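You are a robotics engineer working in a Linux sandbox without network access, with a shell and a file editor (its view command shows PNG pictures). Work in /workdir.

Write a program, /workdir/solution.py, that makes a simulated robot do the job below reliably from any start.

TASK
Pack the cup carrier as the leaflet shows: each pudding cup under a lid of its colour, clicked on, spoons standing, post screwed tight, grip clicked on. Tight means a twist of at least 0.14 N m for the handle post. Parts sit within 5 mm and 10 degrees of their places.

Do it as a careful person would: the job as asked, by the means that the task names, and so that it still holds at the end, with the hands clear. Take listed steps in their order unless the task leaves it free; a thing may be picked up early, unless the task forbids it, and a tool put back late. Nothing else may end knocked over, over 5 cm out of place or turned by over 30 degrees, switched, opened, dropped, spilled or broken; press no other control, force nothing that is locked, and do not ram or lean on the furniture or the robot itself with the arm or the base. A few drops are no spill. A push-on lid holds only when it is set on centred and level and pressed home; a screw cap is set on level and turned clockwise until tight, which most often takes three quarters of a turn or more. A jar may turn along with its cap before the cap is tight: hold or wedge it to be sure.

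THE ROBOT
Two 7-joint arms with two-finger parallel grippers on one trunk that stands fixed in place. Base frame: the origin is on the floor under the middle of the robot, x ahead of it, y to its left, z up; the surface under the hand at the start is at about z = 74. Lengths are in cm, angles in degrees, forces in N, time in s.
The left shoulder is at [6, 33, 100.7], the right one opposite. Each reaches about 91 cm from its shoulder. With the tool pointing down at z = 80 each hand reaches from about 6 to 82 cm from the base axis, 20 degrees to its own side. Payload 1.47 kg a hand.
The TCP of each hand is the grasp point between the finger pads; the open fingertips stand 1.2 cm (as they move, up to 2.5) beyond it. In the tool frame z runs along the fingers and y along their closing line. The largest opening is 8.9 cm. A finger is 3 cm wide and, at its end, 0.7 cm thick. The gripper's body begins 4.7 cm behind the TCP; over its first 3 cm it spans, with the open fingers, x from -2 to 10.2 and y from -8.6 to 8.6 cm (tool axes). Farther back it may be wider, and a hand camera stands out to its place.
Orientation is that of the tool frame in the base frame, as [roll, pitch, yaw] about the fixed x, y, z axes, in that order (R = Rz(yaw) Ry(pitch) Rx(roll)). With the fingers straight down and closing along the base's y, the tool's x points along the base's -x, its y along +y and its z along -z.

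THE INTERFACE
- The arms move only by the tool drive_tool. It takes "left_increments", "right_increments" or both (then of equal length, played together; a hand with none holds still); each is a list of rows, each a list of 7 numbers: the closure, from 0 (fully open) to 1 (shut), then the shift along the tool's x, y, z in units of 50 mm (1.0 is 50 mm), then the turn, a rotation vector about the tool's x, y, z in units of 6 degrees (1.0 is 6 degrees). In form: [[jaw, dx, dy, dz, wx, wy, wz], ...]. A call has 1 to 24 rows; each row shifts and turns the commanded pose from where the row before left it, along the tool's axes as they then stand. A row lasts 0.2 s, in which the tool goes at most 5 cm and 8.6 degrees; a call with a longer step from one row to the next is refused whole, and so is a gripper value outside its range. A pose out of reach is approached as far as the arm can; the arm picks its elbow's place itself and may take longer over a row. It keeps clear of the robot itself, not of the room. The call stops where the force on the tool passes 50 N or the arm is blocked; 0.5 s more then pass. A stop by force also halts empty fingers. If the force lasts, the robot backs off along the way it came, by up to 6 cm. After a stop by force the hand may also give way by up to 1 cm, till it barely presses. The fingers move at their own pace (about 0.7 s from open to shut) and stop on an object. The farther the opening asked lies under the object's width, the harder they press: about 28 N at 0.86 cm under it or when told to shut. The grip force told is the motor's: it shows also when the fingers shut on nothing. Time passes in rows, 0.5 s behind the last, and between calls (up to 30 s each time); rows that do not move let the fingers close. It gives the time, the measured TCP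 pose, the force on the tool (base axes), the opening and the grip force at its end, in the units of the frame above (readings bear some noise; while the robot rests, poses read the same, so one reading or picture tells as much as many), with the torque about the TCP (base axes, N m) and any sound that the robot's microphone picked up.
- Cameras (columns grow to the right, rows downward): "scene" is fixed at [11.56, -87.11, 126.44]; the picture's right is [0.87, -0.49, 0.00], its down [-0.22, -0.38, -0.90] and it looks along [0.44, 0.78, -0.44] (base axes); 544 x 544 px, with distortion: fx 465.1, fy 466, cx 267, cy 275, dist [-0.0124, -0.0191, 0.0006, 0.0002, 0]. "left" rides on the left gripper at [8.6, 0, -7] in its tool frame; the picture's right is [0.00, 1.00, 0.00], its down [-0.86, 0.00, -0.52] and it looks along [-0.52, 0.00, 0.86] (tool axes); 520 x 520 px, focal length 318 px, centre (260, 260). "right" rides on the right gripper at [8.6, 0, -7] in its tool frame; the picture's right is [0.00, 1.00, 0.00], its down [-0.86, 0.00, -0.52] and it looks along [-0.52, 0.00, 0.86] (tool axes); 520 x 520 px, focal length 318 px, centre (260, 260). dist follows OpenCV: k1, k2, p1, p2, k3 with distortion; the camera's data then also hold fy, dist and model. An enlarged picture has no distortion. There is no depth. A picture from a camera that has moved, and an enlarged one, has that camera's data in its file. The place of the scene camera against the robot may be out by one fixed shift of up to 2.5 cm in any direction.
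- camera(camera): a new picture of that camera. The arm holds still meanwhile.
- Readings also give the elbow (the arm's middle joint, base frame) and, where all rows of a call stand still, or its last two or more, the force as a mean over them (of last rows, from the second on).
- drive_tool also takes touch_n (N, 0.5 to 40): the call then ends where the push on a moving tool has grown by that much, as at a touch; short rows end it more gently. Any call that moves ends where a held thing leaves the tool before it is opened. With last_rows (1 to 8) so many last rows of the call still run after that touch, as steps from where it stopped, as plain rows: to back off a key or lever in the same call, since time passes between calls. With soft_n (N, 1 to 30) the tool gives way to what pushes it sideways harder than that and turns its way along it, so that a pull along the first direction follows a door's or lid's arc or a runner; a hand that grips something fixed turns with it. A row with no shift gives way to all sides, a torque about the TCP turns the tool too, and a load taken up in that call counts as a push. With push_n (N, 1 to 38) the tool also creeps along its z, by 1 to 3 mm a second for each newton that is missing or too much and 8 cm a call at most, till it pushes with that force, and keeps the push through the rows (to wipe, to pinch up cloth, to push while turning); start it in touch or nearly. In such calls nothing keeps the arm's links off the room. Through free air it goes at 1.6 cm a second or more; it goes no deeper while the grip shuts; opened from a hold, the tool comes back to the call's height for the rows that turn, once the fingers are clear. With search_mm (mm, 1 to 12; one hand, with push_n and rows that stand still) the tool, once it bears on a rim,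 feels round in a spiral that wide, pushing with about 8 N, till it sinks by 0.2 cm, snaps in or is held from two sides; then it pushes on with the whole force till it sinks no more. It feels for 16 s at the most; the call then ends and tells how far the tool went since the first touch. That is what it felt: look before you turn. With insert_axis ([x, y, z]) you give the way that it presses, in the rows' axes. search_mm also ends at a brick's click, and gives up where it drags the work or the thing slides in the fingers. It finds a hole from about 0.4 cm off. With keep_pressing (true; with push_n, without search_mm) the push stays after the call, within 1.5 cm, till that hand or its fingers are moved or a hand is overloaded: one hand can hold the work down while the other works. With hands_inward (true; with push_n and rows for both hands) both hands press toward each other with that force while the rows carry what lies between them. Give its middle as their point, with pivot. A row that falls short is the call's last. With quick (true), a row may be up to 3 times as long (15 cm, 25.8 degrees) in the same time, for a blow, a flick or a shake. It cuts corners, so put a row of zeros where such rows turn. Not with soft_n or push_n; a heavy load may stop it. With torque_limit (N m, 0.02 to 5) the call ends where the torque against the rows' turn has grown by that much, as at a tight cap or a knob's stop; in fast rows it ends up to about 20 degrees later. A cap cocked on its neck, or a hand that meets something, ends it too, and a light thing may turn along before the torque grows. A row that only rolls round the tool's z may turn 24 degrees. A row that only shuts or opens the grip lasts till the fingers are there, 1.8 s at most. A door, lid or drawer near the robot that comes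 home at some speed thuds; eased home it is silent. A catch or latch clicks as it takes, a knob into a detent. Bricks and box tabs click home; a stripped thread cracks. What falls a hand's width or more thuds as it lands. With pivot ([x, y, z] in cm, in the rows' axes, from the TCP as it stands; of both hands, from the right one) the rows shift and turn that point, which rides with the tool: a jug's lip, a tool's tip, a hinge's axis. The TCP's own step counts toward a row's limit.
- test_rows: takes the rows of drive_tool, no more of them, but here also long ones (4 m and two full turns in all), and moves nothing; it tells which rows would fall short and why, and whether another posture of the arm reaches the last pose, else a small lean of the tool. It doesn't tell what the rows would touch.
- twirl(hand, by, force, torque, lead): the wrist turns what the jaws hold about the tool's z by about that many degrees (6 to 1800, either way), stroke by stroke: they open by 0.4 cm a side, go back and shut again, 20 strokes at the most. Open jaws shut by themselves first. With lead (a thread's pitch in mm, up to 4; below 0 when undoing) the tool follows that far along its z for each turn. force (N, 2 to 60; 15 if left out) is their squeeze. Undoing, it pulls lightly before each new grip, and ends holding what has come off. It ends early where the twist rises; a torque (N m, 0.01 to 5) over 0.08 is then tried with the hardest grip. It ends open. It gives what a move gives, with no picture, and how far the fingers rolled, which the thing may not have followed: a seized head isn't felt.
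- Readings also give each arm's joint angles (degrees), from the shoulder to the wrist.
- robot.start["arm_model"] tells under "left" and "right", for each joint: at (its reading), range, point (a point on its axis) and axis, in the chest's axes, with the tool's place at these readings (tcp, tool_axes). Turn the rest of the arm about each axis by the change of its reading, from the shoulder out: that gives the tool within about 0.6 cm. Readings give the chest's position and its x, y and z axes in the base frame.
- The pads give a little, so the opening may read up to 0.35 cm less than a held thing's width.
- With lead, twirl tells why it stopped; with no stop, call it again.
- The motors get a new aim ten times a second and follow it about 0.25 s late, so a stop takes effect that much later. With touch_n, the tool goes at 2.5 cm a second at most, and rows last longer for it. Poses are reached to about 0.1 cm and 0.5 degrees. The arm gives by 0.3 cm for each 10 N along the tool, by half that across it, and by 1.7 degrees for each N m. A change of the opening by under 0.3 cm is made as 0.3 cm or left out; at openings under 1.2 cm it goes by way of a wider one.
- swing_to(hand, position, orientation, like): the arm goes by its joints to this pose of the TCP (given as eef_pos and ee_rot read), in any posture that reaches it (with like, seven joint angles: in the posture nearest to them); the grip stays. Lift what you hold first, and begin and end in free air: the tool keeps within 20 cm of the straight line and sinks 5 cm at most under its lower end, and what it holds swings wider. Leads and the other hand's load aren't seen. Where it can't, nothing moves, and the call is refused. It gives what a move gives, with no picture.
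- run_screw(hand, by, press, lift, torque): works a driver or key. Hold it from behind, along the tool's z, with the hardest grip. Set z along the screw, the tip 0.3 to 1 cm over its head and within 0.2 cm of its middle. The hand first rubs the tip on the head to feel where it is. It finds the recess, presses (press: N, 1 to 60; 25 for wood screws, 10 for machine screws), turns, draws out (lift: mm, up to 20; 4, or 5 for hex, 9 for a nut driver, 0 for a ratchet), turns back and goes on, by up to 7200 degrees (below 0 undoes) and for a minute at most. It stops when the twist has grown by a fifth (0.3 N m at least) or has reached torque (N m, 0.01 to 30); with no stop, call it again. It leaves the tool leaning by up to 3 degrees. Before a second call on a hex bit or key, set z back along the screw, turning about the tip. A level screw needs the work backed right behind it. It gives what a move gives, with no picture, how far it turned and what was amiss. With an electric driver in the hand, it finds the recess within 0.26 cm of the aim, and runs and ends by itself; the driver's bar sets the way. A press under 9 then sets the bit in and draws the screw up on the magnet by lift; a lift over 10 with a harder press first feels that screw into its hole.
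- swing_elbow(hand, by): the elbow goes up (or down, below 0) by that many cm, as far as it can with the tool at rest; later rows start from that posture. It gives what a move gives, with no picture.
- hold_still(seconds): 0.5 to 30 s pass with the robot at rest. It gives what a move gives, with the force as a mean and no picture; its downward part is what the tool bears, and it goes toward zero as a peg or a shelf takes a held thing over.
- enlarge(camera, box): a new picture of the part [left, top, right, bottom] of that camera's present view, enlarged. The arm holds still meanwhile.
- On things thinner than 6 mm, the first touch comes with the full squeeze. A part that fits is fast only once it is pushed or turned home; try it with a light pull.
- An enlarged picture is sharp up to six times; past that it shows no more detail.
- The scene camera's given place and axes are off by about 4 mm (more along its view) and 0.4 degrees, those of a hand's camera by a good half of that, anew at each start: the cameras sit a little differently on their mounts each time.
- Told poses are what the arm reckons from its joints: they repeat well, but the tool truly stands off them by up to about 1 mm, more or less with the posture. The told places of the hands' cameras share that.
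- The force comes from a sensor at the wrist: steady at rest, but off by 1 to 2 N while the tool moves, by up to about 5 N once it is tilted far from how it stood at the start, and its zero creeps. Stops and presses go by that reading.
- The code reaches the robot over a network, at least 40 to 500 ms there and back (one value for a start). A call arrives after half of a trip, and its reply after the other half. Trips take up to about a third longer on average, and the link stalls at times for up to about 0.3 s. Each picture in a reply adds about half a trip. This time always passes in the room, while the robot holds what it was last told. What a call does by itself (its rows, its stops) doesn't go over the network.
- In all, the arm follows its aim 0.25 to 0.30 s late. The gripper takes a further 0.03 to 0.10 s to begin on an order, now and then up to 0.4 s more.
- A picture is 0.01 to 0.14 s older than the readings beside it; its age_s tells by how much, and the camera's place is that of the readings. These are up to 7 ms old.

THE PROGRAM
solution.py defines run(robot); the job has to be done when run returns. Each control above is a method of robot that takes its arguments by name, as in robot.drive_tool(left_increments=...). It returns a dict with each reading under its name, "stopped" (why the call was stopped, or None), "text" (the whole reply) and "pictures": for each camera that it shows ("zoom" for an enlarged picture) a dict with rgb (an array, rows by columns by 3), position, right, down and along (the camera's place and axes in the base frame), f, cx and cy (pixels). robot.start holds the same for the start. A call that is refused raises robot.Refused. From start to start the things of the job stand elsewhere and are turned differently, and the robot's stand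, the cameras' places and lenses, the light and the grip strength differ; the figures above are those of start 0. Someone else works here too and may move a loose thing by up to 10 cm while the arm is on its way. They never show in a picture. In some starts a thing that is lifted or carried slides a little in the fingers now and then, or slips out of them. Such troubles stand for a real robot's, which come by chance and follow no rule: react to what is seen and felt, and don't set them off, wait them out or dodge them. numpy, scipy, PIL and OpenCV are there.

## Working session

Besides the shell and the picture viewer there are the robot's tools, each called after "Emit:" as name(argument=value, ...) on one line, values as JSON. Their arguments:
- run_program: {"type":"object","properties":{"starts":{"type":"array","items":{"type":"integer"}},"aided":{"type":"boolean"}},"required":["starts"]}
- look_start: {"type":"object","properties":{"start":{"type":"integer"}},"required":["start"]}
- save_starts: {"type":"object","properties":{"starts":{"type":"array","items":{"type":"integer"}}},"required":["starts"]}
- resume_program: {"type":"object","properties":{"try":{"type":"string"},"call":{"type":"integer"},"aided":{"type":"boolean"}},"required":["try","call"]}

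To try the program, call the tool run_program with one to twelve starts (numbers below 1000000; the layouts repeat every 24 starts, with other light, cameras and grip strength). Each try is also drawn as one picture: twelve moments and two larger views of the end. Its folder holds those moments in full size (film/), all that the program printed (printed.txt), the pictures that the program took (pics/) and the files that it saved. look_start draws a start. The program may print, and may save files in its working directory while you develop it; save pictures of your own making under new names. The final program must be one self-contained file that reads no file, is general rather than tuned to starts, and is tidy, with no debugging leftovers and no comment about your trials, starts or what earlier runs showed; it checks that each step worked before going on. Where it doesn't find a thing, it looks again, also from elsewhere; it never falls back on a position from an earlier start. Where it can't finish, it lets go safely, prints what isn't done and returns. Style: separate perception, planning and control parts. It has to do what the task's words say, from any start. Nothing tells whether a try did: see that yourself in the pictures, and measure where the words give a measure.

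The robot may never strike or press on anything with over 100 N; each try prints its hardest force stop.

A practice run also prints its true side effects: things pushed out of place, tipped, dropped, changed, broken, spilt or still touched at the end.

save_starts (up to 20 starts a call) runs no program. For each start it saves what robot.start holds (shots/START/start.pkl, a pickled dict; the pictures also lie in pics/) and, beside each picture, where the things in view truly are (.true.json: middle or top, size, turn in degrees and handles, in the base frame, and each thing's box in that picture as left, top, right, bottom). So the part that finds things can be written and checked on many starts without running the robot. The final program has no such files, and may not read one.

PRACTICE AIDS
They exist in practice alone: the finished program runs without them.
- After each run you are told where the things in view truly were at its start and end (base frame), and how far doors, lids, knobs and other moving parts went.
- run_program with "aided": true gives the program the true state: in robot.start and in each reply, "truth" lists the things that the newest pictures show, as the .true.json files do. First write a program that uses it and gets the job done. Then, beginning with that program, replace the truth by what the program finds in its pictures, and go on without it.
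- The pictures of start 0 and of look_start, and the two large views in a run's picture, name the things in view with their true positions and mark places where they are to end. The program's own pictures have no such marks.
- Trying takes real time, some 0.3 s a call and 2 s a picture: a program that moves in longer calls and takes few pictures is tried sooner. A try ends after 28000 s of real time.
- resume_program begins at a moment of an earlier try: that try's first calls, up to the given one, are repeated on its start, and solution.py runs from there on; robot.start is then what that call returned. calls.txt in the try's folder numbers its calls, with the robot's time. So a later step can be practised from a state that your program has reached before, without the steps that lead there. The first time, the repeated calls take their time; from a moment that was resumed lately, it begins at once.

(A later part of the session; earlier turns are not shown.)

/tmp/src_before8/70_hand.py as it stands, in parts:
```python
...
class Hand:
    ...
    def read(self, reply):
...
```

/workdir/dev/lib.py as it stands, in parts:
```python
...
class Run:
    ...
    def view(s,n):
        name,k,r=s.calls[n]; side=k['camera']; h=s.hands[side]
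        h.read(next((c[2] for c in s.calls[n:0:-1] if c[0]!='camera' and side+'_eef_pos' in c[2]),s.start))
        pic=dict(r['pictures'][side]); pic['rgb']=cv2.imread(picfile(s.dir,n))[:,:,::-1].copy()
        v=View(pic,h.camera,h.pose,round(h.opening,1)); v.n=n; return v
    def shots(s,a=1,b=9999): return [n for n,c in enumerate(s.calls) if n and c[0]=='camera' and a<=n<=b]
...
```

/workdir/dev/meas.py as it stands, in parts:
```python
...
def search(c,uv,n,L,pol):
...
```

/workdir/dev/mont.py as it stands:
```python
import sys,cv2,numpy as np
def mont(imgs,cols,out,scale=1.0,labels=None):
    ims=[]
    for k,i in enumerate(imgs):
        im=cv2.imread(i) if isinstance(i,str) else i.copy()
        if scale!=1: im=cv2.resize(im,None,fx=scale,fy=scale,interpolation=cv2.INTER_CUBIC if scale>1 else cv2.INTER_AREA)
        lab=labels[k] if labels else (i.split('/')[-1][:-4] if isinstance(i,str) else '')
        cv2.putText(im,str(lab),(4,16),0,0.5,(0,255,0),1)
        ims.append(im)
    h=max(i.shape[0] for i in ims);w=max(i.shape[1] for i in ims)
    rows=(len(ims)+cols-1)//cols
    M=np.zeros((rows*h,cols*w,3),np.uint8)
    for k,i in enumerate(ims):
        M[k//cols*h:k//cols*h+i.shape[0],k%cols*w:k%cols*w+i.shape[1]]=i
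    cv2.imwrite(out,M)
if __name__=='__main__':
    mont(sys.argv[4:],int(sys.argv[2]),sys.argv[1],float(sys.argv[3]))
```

```bash
cd /workdir/dev; grep -n -m1 "PLAN post" ../runs/028_start82/log.txt; sed -n '/PLAN post/,$p' ../runs/028_start82/log.txt | grep -v untwist | head -32 | cut -c1-200; echo; sed -n '/PLAN post/,$p' ../runs/028_start85/log.txt | grep -v untwist | head -32 | cut -c1-200
```

```text
250: 697 PLAN post[ 75.  -23.1  81.4] t0 y0 s0.78 right w2.5/4.2 c0.0 h0 l0 -> post at (0, 0) h-0 l0 0s clock 999
 697 PLAN post[ 75.  -23.1  81.4] t0 y0 s0.78 right w2.5/4.2 c0.0 h0 l0 -> post at (0, 0) h-0 l0 0s clock 999
 702   track post[ 75.  -23.1  81.4] t0 y0 s0.65 moved [ 0.    0.01 -0.  ]  
 704   feel short 0.07 lateral [0.05 0.02] F [0.5 0.7 0.7]
 709   load shift [-0.04  0.04  0.  ] rot [ 0.3 -0.1 -0. ] s0.82 n169 
 709   carrier [65.97 -3.03 75.62] y-0.1 s0.72 n152
 713   feel short 2.09 lateral [-0.03 -0.03] F [-0.3  0.1  0.1]
 715     ! fingers rolled: 720.0
 716     ! fingers rolled: 683.0 | stopped: the twist at the wrist rose to the torque asked for
 717     ! fingers rolled: 1.0 | stopped: the twist at the wrist rose to the torque asked for
 720   track post[66.1 -3.1 82.3] t0 y-0 s0.64 moved [ 0.13 -0.06 -0.  ]  
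 720   finish True off [ 0.09 -0.07  0.03]
 720 PLAN grip[ 84.7 -30.6  75.4] t87 y19 s0.77 LYING right w7.6/8.9 c1.6 h15 l-21 -> stop [58. 19. 77.] t90 h45 l-18 1s clock 1147
 723   track grip[ 84.9 -30.6  75.4] t87 y17 s0.44 LYING moved [0.12 0.04 0.  ]  
 725   feel short -0.03 lateral [0.01 0.04] F [0.3 0.6 0.3]
 731   load shift [-0.31  0.06  0.2 ] rot [-0.  -6.8  0.1] s0.97 n135 
 735   feel short 0.38 lateral [0.04 0.  ] F [0.2 0.7 0.5]
 738   track grip[58.7 19.9 76.7] t90 y49 s0.76 LYING moved [ 0.06  0.09 -0.  ]  
 738 PLAN grip[58.7 19.9 76.7] t90 y49 s0.76 LYING left w7.6/8.9 c1.6 h-133 l-36 -> grip at (0, 0) h180 l54 0s clock 1173
 744   track grip[58.8 19.9 76.7] t90 y50 s0.79 LYING moved [ 0.08  0.04 -0.  ]  
 746   feel short -0.06 lateral [-0.09 -0.01] F [0.8 0.2 0.6]
 751   load shift [-0.08 -0.01 -0.  ] rot [ 0.1  0.  -0.2] s0.83 n150 
 751   carrier [65.64 -2.8  75.6 ] y-0.4 s0.56 n87
 751   track post[65.8 -2.8 82.2] t0 y-0 s0.61 moved [ 0.06  0.03 -0.  ]  
 755   feel short 2.96 lateral [0.02 0.04] F [ 0.3 -0.1  0.4]
 756     ! heard: snap | stopped in row 2 (left hand): it sank and bears again, or is held from two sides; the commanded pose is now the measured one
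 759   finish True off [ 0.52 -0.1   0.02]
 760     ! left hand out of reach, approached as far as the arm can: row 11 (row 11: joint 1 at its end (1 is at the shoulder); short by 0.7 cm and 6.0 degrees)
 773   carrier [66.04 -3.19 75.59] y-0.2 s0.54 n312
 773   forget grip[66.7 -3.3 88. ] t0 y-1 s0.79
 773 PRINT Looking again: a part has left its seat.
 813   carrier [66.04 -3.19 75.55] y-0.2 s0.69 n1363
 890 SURVEY [0, 0, 6, 1, 0] seated 13 35s 

 602 PLAN post[ 70.1 -38.1  81.4] t0 y-0 s0.74 right w2.5/4.2 c0.0 h0 l0 -> post at (0, 0) h0 l0 0s clock 837
 607   track post[ 70.  -38.   81.4] t0 y-0 s0.64 moved [-0.06  0.04 -0.  ]  
 610   feel short -0.03 lateral [-0.01  0.05] F [0.6 0.5 0.7]
 615   load shift [-0.03  0.04 -0.  ] rot [ 0.1 -0.  -0. ] s0.70 n176 
 615   carrier [ 61.01 -18.    75.55] y-0.1 s0.78 n157
 619   feel short 2.14 lateral [-0.05 -0.  ] F [0.3 0.2 1.1]
 621     ! fingers rolled: 720.0
 622     ! fingers rolled: 710.0 | stopped: the twist at the wrist rose to the torque asked for
 623     ! fingers rolled: 1.0 | stopped: the twist at the wrist rose to the torque asked for
 626   track post[ 61.  -18.1  82.2] t0 y-0 s0.72 moved [ 0.04 -0.07 -0.  ]  
 626   finish True off [-0.   -0.05 -0.  ]
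 626 PLAN grip[ 80.7 -52.1  75.4] t87 y16 s0.72 LYING right w7.6/8.9 c1.3 h14 l-21 -> stop [59.  3. 77.] t90 h74 l-18 1s clock 985
 629   track grip[ 80.7 -52.   75.4] t87 y15 s0.47 LYING moved [0.03 0.15 0.  ]  
 631   feel short 0.08 lateral [ 0.07 -0.07] F [0.9 0.6 0.8]
 637   load shift [-0.36 -0.03  0.17] rot [-0.2 -4.3  0.3] s0.97 n138 
 641   feel short 0.40 lateral [0.12 0.04] F [0.9 0.4 1.3]
 644   track grip[59.7  4.6 76.7] t90 y77 s0.78 LYING moved [-0.02  0.02 -0.  ]  
 644 PLAN grip[59.7  4.6 76.7] t90 y77 s0.78 LYING left w7.6/8.9 c1.6 h-105 l-42 -> grip at (0, 0) h180 l48 0s clock 1011
 649   track grip[59.8  4.7 76.7] t90 y78 s0.74 LYING moved [ 0.11  0.07 -0.  ]  
 651   feel short 0.01 lateral [-0.02 -0.01] F [-0.2  0.2  0.5]
 657   load shift [-0.01  0.07  0.  ] rot [-0.1 -0.   0.2] s0.84 n146 
 657   carrier [ 60.96 -17.98  75.55] y-0.1 s0.75 n97
 657   track post[ 61.1 -18.   82.2] t0 y-0 s0.64 moved [0.1  0.06 0.  ]  
 661   feel short 2.79 lateral [0.04 0.  ] F [ 1.3  0.3 -0.5]
 665   track grip[ 60.7 -18.4  88. ] t0 y0 s0.38 moved [ 0.01 -0.02  0.  ] FAILED 
 665   forget grip[ 60.7 -18.4  88. ] t0 y0 s0.38
 665 PRINT Looking again: the grip did not stay where it was put.
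 706   carrier [ 60.45 -18.53  75.5 ] y0.5 s0.68 n1677
 706   forget post[ 60.5 -18.5  82.1] t0 y0 s0.64
 755   forget grip[53. -9. 77.] t175 y-45 s0.51 LYING
 785 SURVEY [0, 0, 6, 0, 0] seated 12 74s 
 785 PLAN none 0s
```

```bash
cd /workdir/dev; sed -n '/PLAN post/,$p' ../runs/028_start87/log.txt | grep -v untwist | head -64 | cut -c1-200; python3 - <<'P'
from lib import *
ims=[]
R=Run('028_start82')
for n in R.shots(757,774): ims.append(R.view(n).raw[:,:,::-1])
R=Run('028_start85')
for n in R.shots(663,666)+R.shots(707,730)[:2]: ims.append(R.view(n).raw[:,:,::-1])
print(len(ims)); ims=[cv2.resize(i,(430,430)) for i in ims]+[np.zeros((430,430,3),'u1')]*6
cv2.imwrite('/tmp/m.png',np.vstack([np.hstack(ims[:3]),np.hstack(ims[3:6])]))
P
```

```text
 577 PLAN post[ 74.9 -23.1  81.4] t0 y-0 s0.84 right w2.5/4.2 c0.0 h0 l0 -> post at (0, 0) h-0 l0 0s clock 870
 582   track post[ 74.9 -23.1  81.4] t0 y-0 s0.70 moved [ 0.    0.02 -0.  ]  
 584   feel short 0.02 lateral [0.   0.04] F [0.2 0.3 0.6]
 589   load shift [-0.01  0.1  -0.  ] rot [ 0.3 -0.  -0. ] s0.79 n176 
 589   carrier [65.93 -3.07 75.55] y-0.1 s0.76 n154
 593   feel short 2.12 lateral [ 0.02 -0.04] F [0.2 0.3 1.2]
 595     ! fingers rolled: 720.0
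 596     ! fingers rolled: 683.0 | stopped: the twist at the wrist rose to the torque asked for
 597     ! fingers rolled: 1.0 | stopped: the twist at the wrist rose to the torque asked for
 600   track post[66.  -3.1 82.2] t0 y0 s0.60 moved [ 0.1  -0.03 -0.  ]  
 600   finish True off [ 0.08 -0.05  0.02]
 600 PLAN grip[ 78.2 -33.3  77.2] t5 y49 s0.57 LYING right w2.5/4.2 c0.2 h-40 l-10 -> grip at (0, 0) h90 l-12 0s clock 1021
 603   track grip[ 78.  -33.3  77.2] t5 y52 s0.55 LYING moved [-0.19 -0.01 -0.  ]  
 605   feel short -0.07 lateral [-0.   -0.04] F [0.  0.4 0.7]
 609     ! stopped in row 9 (right hand): the held thing left the tool; the commanded pose is now the measured one
 609 PRINT Looking again: the grip slipped from the fingers.
 647   carrier [66.01 -3.19 75.49] y-0.1 s0.75 n1326
 647   forget grip[ 78.  -33.3  77.2] t5 y52 s0.55 LYING
 656   forget grip[ 73.1 -34.   76.9] t88 y-51 s0.82 LYING
 656 SURVEY [0, 0, 6, 1, 1] seated 13 5s grip[ 73.1 -33.9  76.9] t91 y-49 s0.62 LYING
 656 PLAN grip[ 73.1 -33.9  76.9] t91 y-49 s0.62 LYING right w7.6/8.9 c0.8 h-48 l1 -> stop [ 61. -24.  77.] t90 h-109 l0 1s clock 1094
 659   track grip[ 73.1 -33.9  76.9] t91 y-48 s0.69 LYING moved [ 0.02  0.02 -0.  ]  
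 661   feel short -0.05 lateral [-0.    0.02] F [0.2 0.5 0.6]
 666   load shift [-0.11 -0.03  0.01] rot [0. 0. 0.] s0.87 n116 
 672   feel short 0.74 lateral [0.01 0.05] F [0.1 0.4 1.1]
 675   track grip[ 60.  -25.6  76.9] t90 y-109 s0.57 LYING moved [-0.04 -0.14 -0.  ]  
 675 PLAN grip[ 60.  -25.6  76.9] t90 y-109 s0.57 LYING right w7.6/8.9 c1.2 h-109 l36 -> grip at (0, 0) h-0 l-54 0s clock 1121
 678   track grip[ 60.1 -25.6  76.9] t90 y-108 s0.64 LYING moved [ 0.02 -0.02 -0.  ]  
 680   feel short -0.00 lateral [0.01 0.04] F [0.3 0.3 0.8]
 686   load shift [-0.41  0.06  0.31] rot [ 0.  -2.2 -0.2] s0.99 n93 
 686   carrier [65.97 -3.14 75.49] y-0.0 s0.67 n111
 686   track post[65.9 -3.1 82.1] t0 y0 s0.64 moved [-0.15  0.09 -0.  ]  
 691   feel short 1.55 lateral [0.07 0.05] F [0.4 0.4 1.1]
 696   track grip[65.3 -3.8 87.9] t0 y-1 s0.82 moved [-0.03  0.   -0.  ]  
 699   feel short 1.01 lateral [ 0.04 -0.03] F [0.3 0.4 1.5]
 700     ! heard: snap
 703   press_home True
 703   finish False off [-0.58 -0.7  -0.  ]
 703 PLAN grip[65.3 -3.8 87.9] t0 y-1 s0.82 right w7.6/8.9 c0.8 h-1 l0 -> grip at (0, 0) h-0 l0 0s clock 1176
 706   track grip[65.2 -3.8 87.9] t0 y-1 s0.80 moved [-0.11 -0.01 -0.  ]  
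 708   feel short -0.01 lateral [-0.01 -0.05] F [0.  0.5 0.6]
 713   load shift [-0.23 -0.08 -0.  ] rot [ 0.  0. -0.] s0.86 n117 
 713   carrier LOST
 719   load shift [ 0.02  0.16 -0.01] rot [-0.  -0.   0.1] s0.89 n117 
 719   carrier LOST
 725   load shift [ 0.11  0.06 -0.  ] rot [-0.  0. -0.] s0.97 n117 
 725   carrier LOST
 728 PRINT Looking again: the carrier does not stay in its place.
 731   feel short 9.29 lateral [ 1.12 -0.05] F [  0.3   0.5 -10.2]
 733   forget grip[58.5  7.7 77.1] t0 y-0 s0.80
 771   carrier LOST
 774   forget yellow cup[ 49.6 -10.2  79.4] t0 y0 s1.00
 774   forget yellow cup[ 58.5 -18.2  79.4] t0 y-2 s1.00
 774   forget brown cup[ 58.7 -10.3  79.4] t0 y-2 s1.00
 774   forget spoon[54.1 -6.1 81.9] t0 y0 s0.97
 774   forget spoon[ 61.4 -14.3  81.9] t0 y-0 s0.96
 774   forget spoon[ 46.8 -22.1  81.9] t0 y0 s0.97
 774   forget spoon[ 54.2 -30.4  81.9] t0 y-0 s0.96
 774   forget spoon[ 46.9 -14.2  81.9] t0 y0 s0.94
 774   forget spoon[ 61.5 -22.1  81.9] t0 y-0 s0.98
 774   forget post[ 54.1 -18.1  82.2] t0 y0 s0.64
 774   forget pink cup[ 49.7 -18.2  79.3] t0 y0 s1.00
 774   forget brown cup[ 49.7 -26.   79.4] t0 y4 s0.99
 774   forget pink cup[ 58.7 -26.1  79.4] t0 y2 s1.00
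6
```

View /tmp/m.png

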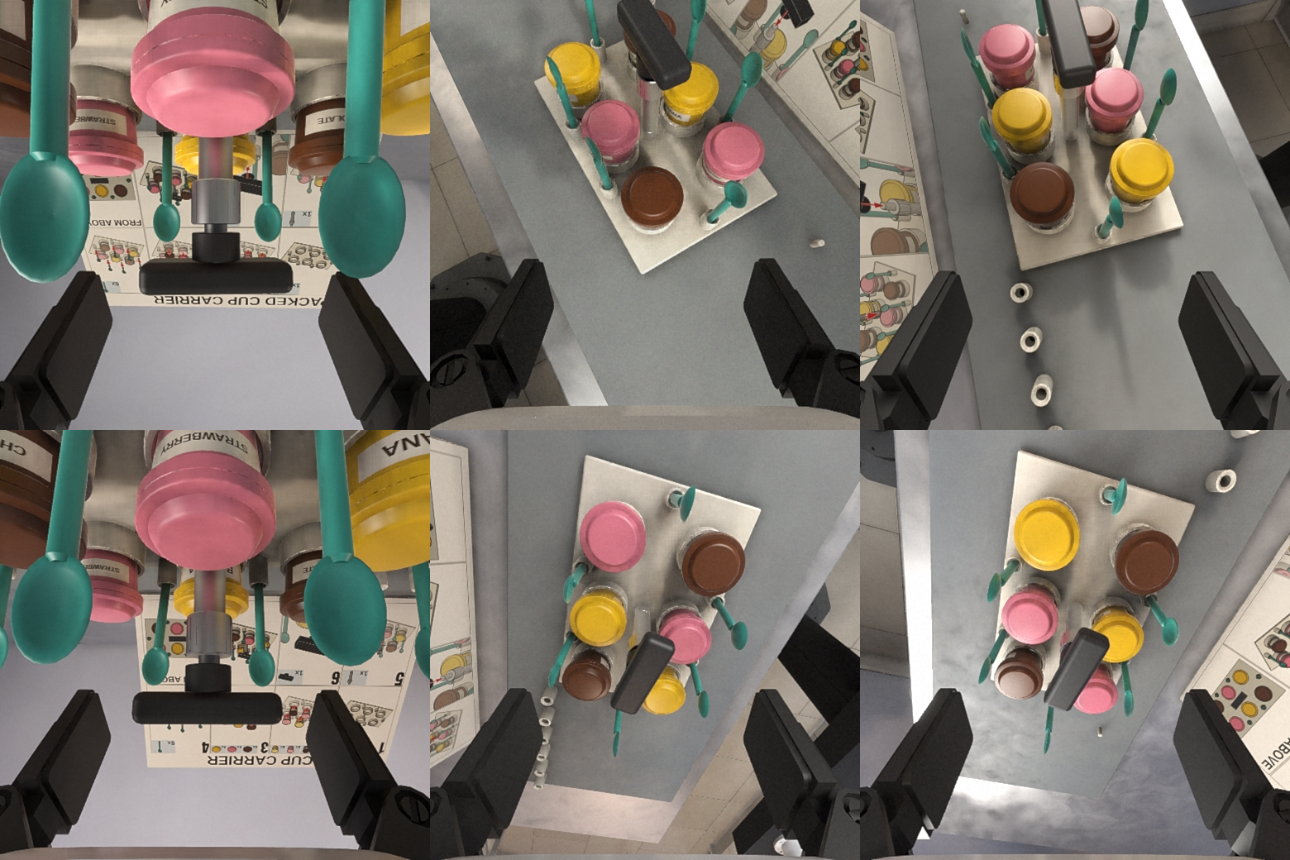

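```bash
cd /workdir/dev; grep -B22 -A3 "does not go down" ../runs/028_start75/log.txt | cut -c1-170; echo; grep -B9 -A12 "did not stay" ../runs/028_start83/log.txt | cut -c1-170; python3 - <<'P'
from lib import *
for k in (79,82,84,88,74):
    R=Run('028_start%d'%k); n=R.shots()[-1]
    for m in R.shots()[::-1]:
        T=[t for t in R.calls[m][2].get('truth') or [] if 'spoon' in t['name']]
        if len(T)==6: break
    print(k,[(round(t['tilt'],1),round(t['centre'][2],2)) for t in T])
P
```

```text
 475   load shift [0.03 0.02 0.01] rot [ 0.  0. -0.] s0.89 n96  [err [-0.1   0.14  0.07] tilt 2 yawerr -68]
 475   carrier [65.8  -7.76 75.62] y-0.1 s0.69 n90
 475   track brown cup[70.4  0.1 78.9] t0 y-0 s1.00 moved [ 0.03 -0.11 -0.  ]   [err [-0.16  0.13  0.03] tilt 0 yawerr 0]
 480   feel short 1.74 lateral [0.06 0.01] F [-0.6 -0.2 -0.3]
 481     ! heard: snap
 485   finish True off [ 0.04 -0.03  0.  ]
 485 PLAN spoon[74.9  7.5 81.2] t0 y-0 s0.99 left w2.2/3.1 c1.3 h-0 l-12 -> stop [ 59. -12.  76.] t0 h0 l-12 1s clock 790
 487   untwist right -> 0
 492   track spoon[74.9  7.5 81.2] t0 y-0 s0.99 moved [0. 0. 0.]   [err [-0.14  0.03  0.05] tilt 0 yawerr 0]
 494   feel short -0.10 lateral [-0.04  0.06] F [-0.1 -0.2  0.4]
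 499   load shift [-0.1   0.05 -0.  ] rot [-0.1  0.  -0.1] s0.84 n77  [err [-0.28 -0.07  0.02] tilt 0 yawerr 0]
 503   feel short 3.68 lateral [0.01 0.02] F [ 0.2 -0.3  0.2]
 507   load shift [-0.    0.07 -0.  ] rot [-0.3 -0.1 -0.2] s0.73 n78  [err [-0.24 -0.08 -0.03] tilt 1 yawerr 0]
 513   feel short 3.77 lateral [-0.    0.04] F [ 0.1 -0.8  0.7]
 517   load shift [-0.01  0.09 -0.  ] rot [-0.3 -0.1 -0.2] s0.84 n75  [err [-0.14 -0.12  0.  ] tilt 1 yawerr 0]
 523   feel short 3.66 lateral [-0.07  0.  ] F [-0.4  0.   0.2]
 528   load shift [-0.07  0.04 -0.  ] rot [-0.1 -0.1 -0.1] s0.61 n77  [err [-0.24 -0.16 -0.02] tilt 2 yawerr 0]
 532   feel short 3.69 lateral [-0.06 -0.04] F [-0.1  0.  -0.3]
 536   load shift [ 0.04  0.04 -0.  ] rot [-0.1 -0.  -0.1] s0.49 n77  [err [-0.36 -0.17 -0.13] tilt 3 yawerr 0]
 541   feel short 3.94 lateral [0.05 0.  ] F [0.3 0.  0.6]
 545   load shift [-0.11  0.   -0.  ] rot [-0.1 -0.  -0.1] s0.56 n77  [err [-0.52 -0.14 -0.31] tilt 3 yawerr 0]
 550   feel short 3.51 lateral [ 0.1  -0.02] F [ 0.1 -0.1  0.1]
 551 PRINT Looking again: the spoon does not go down into its place.
 554   feel short 0.40 lateral [ 0.   -0.03] F [ 0.3 -0.1  0.7]
 556   forget spoon[61.9 16.7 81.2] t0 y0 s0.99
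 594   carrier [65.87 -7.98 75.56] y0.0 s0.81 n2326

 522 PLAN spoon[75.  28.9 81.2] t0 y-0 s0.98 left w0.8/3.2 c0.0 h-90 l-36 -> spoon at (0.0, -12.2) h-90 l-36 1s clock 785
 526   untwist left -> 1
 529   track spoon[75.  28.9 81.2] t0 y-0 s0.98 moved [0. 0. 0.]   [err [-0.01 -0.14  0.14] tilt 0 yawerr 0]
 531   feel short -0.09 lateral [-0.02 -0.11] F [ 2.  -0.1 -0.2]
 536   load shift [-0.03 -0.03 -0.  ] rot [-0.  -0.  -0.1] s0.97 n32  [err [-0.02 -0.08  0.1 ] tilt 1 yawerr 0]
 536   carrier [66.11 -8.16 75.68] y-0.1 s0.88 n68
 540   feel short 1.60 lateral [0.01 0.06] F [ 2.2 -0.3  0.2]
 546   track spoon[ 66.  -20.2  82. ] t0 y-0 s0.98 moved [0. 0. 0.] FAILED  [err [ 0.3  -0.18  0.03] tilt 4 yawerr -1]
 546   forget spoon[ 66.  -20.2  82. ] t0 y-0 s0.98
 546 PRINT Looking again: the spoon did not stay where it was put.
 557   untwist left -> 0
 568   untwist left -> 2
 588   carrier [66.01 -8.09 75.62] y-0.1 s0.73 n2271
 588 SURVEY [0, 0, 6, 1, 1] seated 7 2s grip[ 74.6 -44.5  77.3] t2 y174 s0.84 LYING
 588 PLAN spoon[ 66.  -20.3  82. ] t0 y-0 s0.00 right w0.8/3.2 c0.0 h-90 l0 -> spoon at (0.0, -12.2) h-90 l0 0s clock 872
 591   track spoon[ 66.  -20.3  82. ] t0 y-0 s0.00 moved [0. 0. 0.]   [err [ 0.29 -0.29 -0.03] tilt 4 yawerr -1]
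 593   feel short -0.01 lateral [-0.    0.04] F [ 0.1 -0.5  0.3]
 598   load shift [-0.28  0.04 -0.  ] rot [0.5 0.  0.2] s0.91 n92  [err [ 0.   -0.01 -0.07] tilt 1 yawerr 0]
 598   carrier [66.04 -8.08 75.62] y-0.0 s0.84 n116
 602   feel short 1.58 lateral [ 0.06 -0.02] F [ 0.5 -0.5  0.7]
 608   track spoon[ 66.  -20.3  82. ] t0 y0 s0.00 moved [0. 0. 0.]   [err [-0.01 -0.09  0.07] tilt 0 yawerr 0]
 608   finish True off [-0.03 -0.01  0.  ]
79 [(0, 81.9), (0, 81.9), (0, 81.9), (0, 81.9), (4, 82.0), (0, 81.9)]
82 [(0, 81.9), (4, 82.0), (0, 81.9), (0, 81.9), (0, 81.9), (0, 81.9)]
84 [(0, 81.9), (0, 81.9), (0, 81.9), (5, 82.0), (0, 81.9), (0, 81.9)]
88 [(0, 81.9), (0, 81.9), (0, 81.9), (5, 82.0), (0, 81.9), (0, 81.9)]
74 [(0, 81.9), (0, 81.9), (0, 81.9), (0, 81.9), (1, 81.9), (0, 81.9)]
```

```bash
cd /workdir/dev; python3 - <<'P'
import glob,re
import collections
C=collections.Counter()
for f in sorted(glob.glob('/workdir/runs/02[38]_*/log.txt')):
    L=open(f).read().split('\n'); 
    for i,l in enumerate(L):
        if 'PLAN spoon' in l and 'spoon at' in l:
            blk=[]
            for m in L[i+1:]:
                if 'PLAN' in m: break
                blk.append(m)
            tr=[m for m in blk if 'track spoon' in m]; ld=[m for m in blk if 'load shift' in m]; fs=[m for m in blk if 'feel short' in m]
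            if len(tr)<2 or 'tilt' not in tr[-1]: continue
            t=int(re.search(r'tilt (\d+)',tr[-1]).group(1)); w=re.search(r'(left|right) w([\d.]+)',l); g=re.search(r'\) (h\S+ l\S+)',l).group(1)
            C[(w.group(2),t>=3)]+=1
            if t>=3: print(f.split('/')[-2][-2:],l[:4],w.group(0),re.search(r'at \(.*?\)',l).group(0),g,'|',re.search(r'\[err.*',ld[-1]).group(0) if 'err' in ld[-1] else '','|',fs[-1][7:],'|',re.search(r'\[err.*',tr[-1]).group(0))
print(C)
P
```

```text
24  480 right w0.8 at (0.0, -12.2) h90 l-36 | [err [-0.21 -0.    0.06] tilt 1 yawerr 0] | feel short 1.69 lateral [ 0.02 -0.01] F [ 0.4 -1.2  0.5] | [err [-0.11 -0.33 -0.08] tilt 4 yawerr 0]
28  513 right w0.8 at (7.29, -4.0) h90 l-18 | [err [-0.02 -0.15 -0.06] tilt 0 yawerr 0] | feel short 1.59 lateral [0.1  0.02] F [ 0.6 -0.5  0.1] | [err [-0.3  -0.03 -0.06] tilt 3 yawerr 0]
29  476 left w0.8 at (0.0, -12.2) h-90 l-6 | [err [0.03 0.12 0.04] tilt 0 yawerr 0] | feel short 1.61 lateral [-0.    0.05] F [-0.3  0.5  0.3] | [err [ 0.06 -0.26 -0.11] tilt 3 yawerr 0]
30  767 left w2.2 at (7.29, 4.0) h-0 l-18 | [err [0.11 0.1  0.02] tilt 0 yawerr 0] | feel short 1.62 lateral [ 0.05 -0.05] F [ 0.6 -0.4  1. ] | [err [-0.09 -0.07 -0.07] tilt 4 yawerr 0]
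32  496 left w0.8 at (-7.29, -4.0) h-90 l-18 | [err [0.09 0.1  0.11] tilt 0 yawerr 0] | feel short 1.64 lateral [-0.03 -0.06] F [-0.5 -0.5 -0.5] | [err [ 0.03 -0.21 -0.  ] tilt 3 yawerr 0]
42  544 left w0.8 at (0.0, 12.2) h-90 l0 | [err [ 0.06  0.07 -0.07] tilt 0 yawerr 0] | feel short 1.62 lateral [-0.03 -0.07] F [0.4 0.4 0.3] | [err [ 0.19 -0.1  -0.08] tilt 3 yawerr 0]
44  617 left w0.8 at (7.29, 4.0) h-90 l-6 | [err [-0.16  0.01  0.06] tilt 1 yawerr 0] | feel short 1.61 lateral [-0.03 -0.04] F [-0.5  0.4  0.7] | [err [-0.46 -0.15 -0.09] tilt 4 yawerr 0]
44  658 left w0.8 at (0.0, 12.2) h90 l0 | [err [-0.12 -0.09 -0.11] tilt 1 yawerr 0] | feel short 1.60 lateral [ 0.01 -0.02] F [0.4 0.  0.5] | [err [-0.05  0.37 -0.09] tilt 4 yawerr 0]
45  518 left w0.8 at (7.29, -4.0) h-90 l-18 | [err [-0.05  0.18 -0.09] tilt 1 yawerr 0] | feel short 1.57 lateral [ 0.05 -0.06] F [ 0.5 -0.2  0.7] | [err [-0.19  0.13 -0.08] tilt 3 yawerr -1]
46  407 left w0.8 at (-7.29, -4.0) h-90 l-12 | [err [ 0.03  0.01 -0.04] tilt 1 yawerr 0] | feel short 1.59 lateral [-0.02 -0.07] F [0.4 0.5 1.3] | [err [ 0.05 -0.5  -0.11] tilt 4 yawerr 0]
47  639 left w0.8 at (7.29, -4.0) h-90 l-18 | [err [-0.11 -0.04 -0.03] tilt 1 yawerr 0] | feel short 1.64 lateral [-0.01  0.  ] F [ 1.1 -0.4  0.8] | [err [-0.34  0.2  -0.08] tilt 4 yawerr 0]
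47  813 left w0.8 at (-7.29, 4.0) h90 l0 | [err [-0.1  -0.12 -0.02] tilt 0 yawerr 0] | feel short 1.67 lateral [0.05 0.01] F [0.6 0.1 0.6] | [err [-0.19  0.22 -0.15] tilt 4 yawerr 0]
82  653 left w0.8 at (-7.29, 4.0) h90 l0 | [err [ 0.09 -0.23  0.03] tilt 0 yawerr 0] | feel short 1.57 lateral [ 0.03 -0.03] F [ 1.  -0.2  0. ] | [err [-0.12 -0.03 -0.  ] tilt 3 yawerr 0]
83  522 left w0.8 at (0.0, -12.2) h-90 l-36 | [err [-0.02 -0.08  0.1 ] tilt 1 yawerr 0] | feel short 1.60 lateral [0.01 0.06] F [ 2.2 -0.3  0.2] | [err [ 0.3  -0.18  0.03] tilt 4 yawerr -1]
84  477 left w0.8 at (0.0, -12.2) h-90 l-6 | [err [ 0.07 -0.02  0.01] tilt 0 yawerr 0] | feel short 1.56 lateral [-0.03 -0.05] F [ 0.4 -0.4  0.7] | [err [ 0.17 -0.27  0.  ] tilt 3 yawerr 0]
84  498 left w0.8 at (-7.29, -4.0) h-90 l0 | [err [ 0.05 -0.16  0.03] tilt 1 yawerr 0] | feel short 1.60 lateral [ 0.04 -0.04] F [0.5 0.  0.4] | [err [0.24 0.22 0.01] tilt 4 yawerr 0]
84  518 left w0.8 at (7.29, 4.0) h90 l0 | [err [ 0.02 -0.13  0.06] tilt 1 yawerr 0] | feel short 1.62 lateral [0.04 0.02] F [ 0.7 -0.1  0.4] | [err [ 0.17  0.16 -0.01] tilt 4 yawerr 0]
85  533 right w0.8 at (7.29, 4.0) h90 l-30 | [err [ 0.01 -0.04 -0.01] tilt 1 yawerr 0] | feel short 1.68 lateral [-0.04 -0.01] F [0.4 0.7 1.3] | [err [-0.3  -0.11 -0.09] tilt 3 yawerr 0]
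86  553 left w0.8 at (-7.29, 4.0) h-90 l0 | [err [-0.1   0.06 -0.05] tilt 1 yawerr 0] | feel short 1.64 lateral [-0.01  0.04] F [ 0.1 -0.4 -0.2] | [err [ 0.18 -0.1  -0.07] tilt 3 yawerr 14]
87  452 left w2.2 at (7.29, -4.0) h0 l-24 | [err [-0.13 -0.19 -0.11] tilt 1 yawerr 0] | feel short 1.58 lateral [ 0.1  -0.01] F [-0.3  0.3  0.5] | [err [ 0.15 -0.28 -0.1 ] tilt 3 yawerr 0]
87  491 left w0.8 at (-7.29, -4.0) h-90 l0 | [err [-0.03 -0.02 -0.03] tilt 1 yawerr 0] | feel short 1.61 lateral [-0.01  0.05] F [-0.2  0.3  0.5] | [err [ 0.26 -0.24 -0.07] tilt 4 yawerr 0]
87  555 left w0.8 at (0.0, 12.2) h90 l0 | [err [ 0.04 -0.3  -0.02] tilt 0 yawerr -11] | feel short 1.56 lateral [ 0.07 -0.  ] F [-0.3  0.4  0.7] | [err [-0.15  0.06 -0.08] tilt 3 yawerr 0]
88  542 left w0.8 at (-7.29, -4.0) h-90 l0 | [err [0.15 0.12 0.07] tilt 0 yawerr 0] | feel short 1.64 lateral [ 0.03 -0.02] F [ 0.3 -0.5  0.8] | [err [-0.22 -0.18 -0.12] tilt 4 yawerr 0]
91  416 left w0.8 at (0.0, -12.2) h-90 l0 | [err [-0.06  0.01  0.02] tilt 1 yawerr 0] | feel short 1.61 lateral [ 0.04 -0.06] F [0.2 0.3 0.3] | [err [ 0.01 -0.28 -0.07] tilt 3 yawerr 0]
Counter({('0.8', False): 102, ('0.8', True): 22, ('2.2', False): 18, ('2.2', True): 2})
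```

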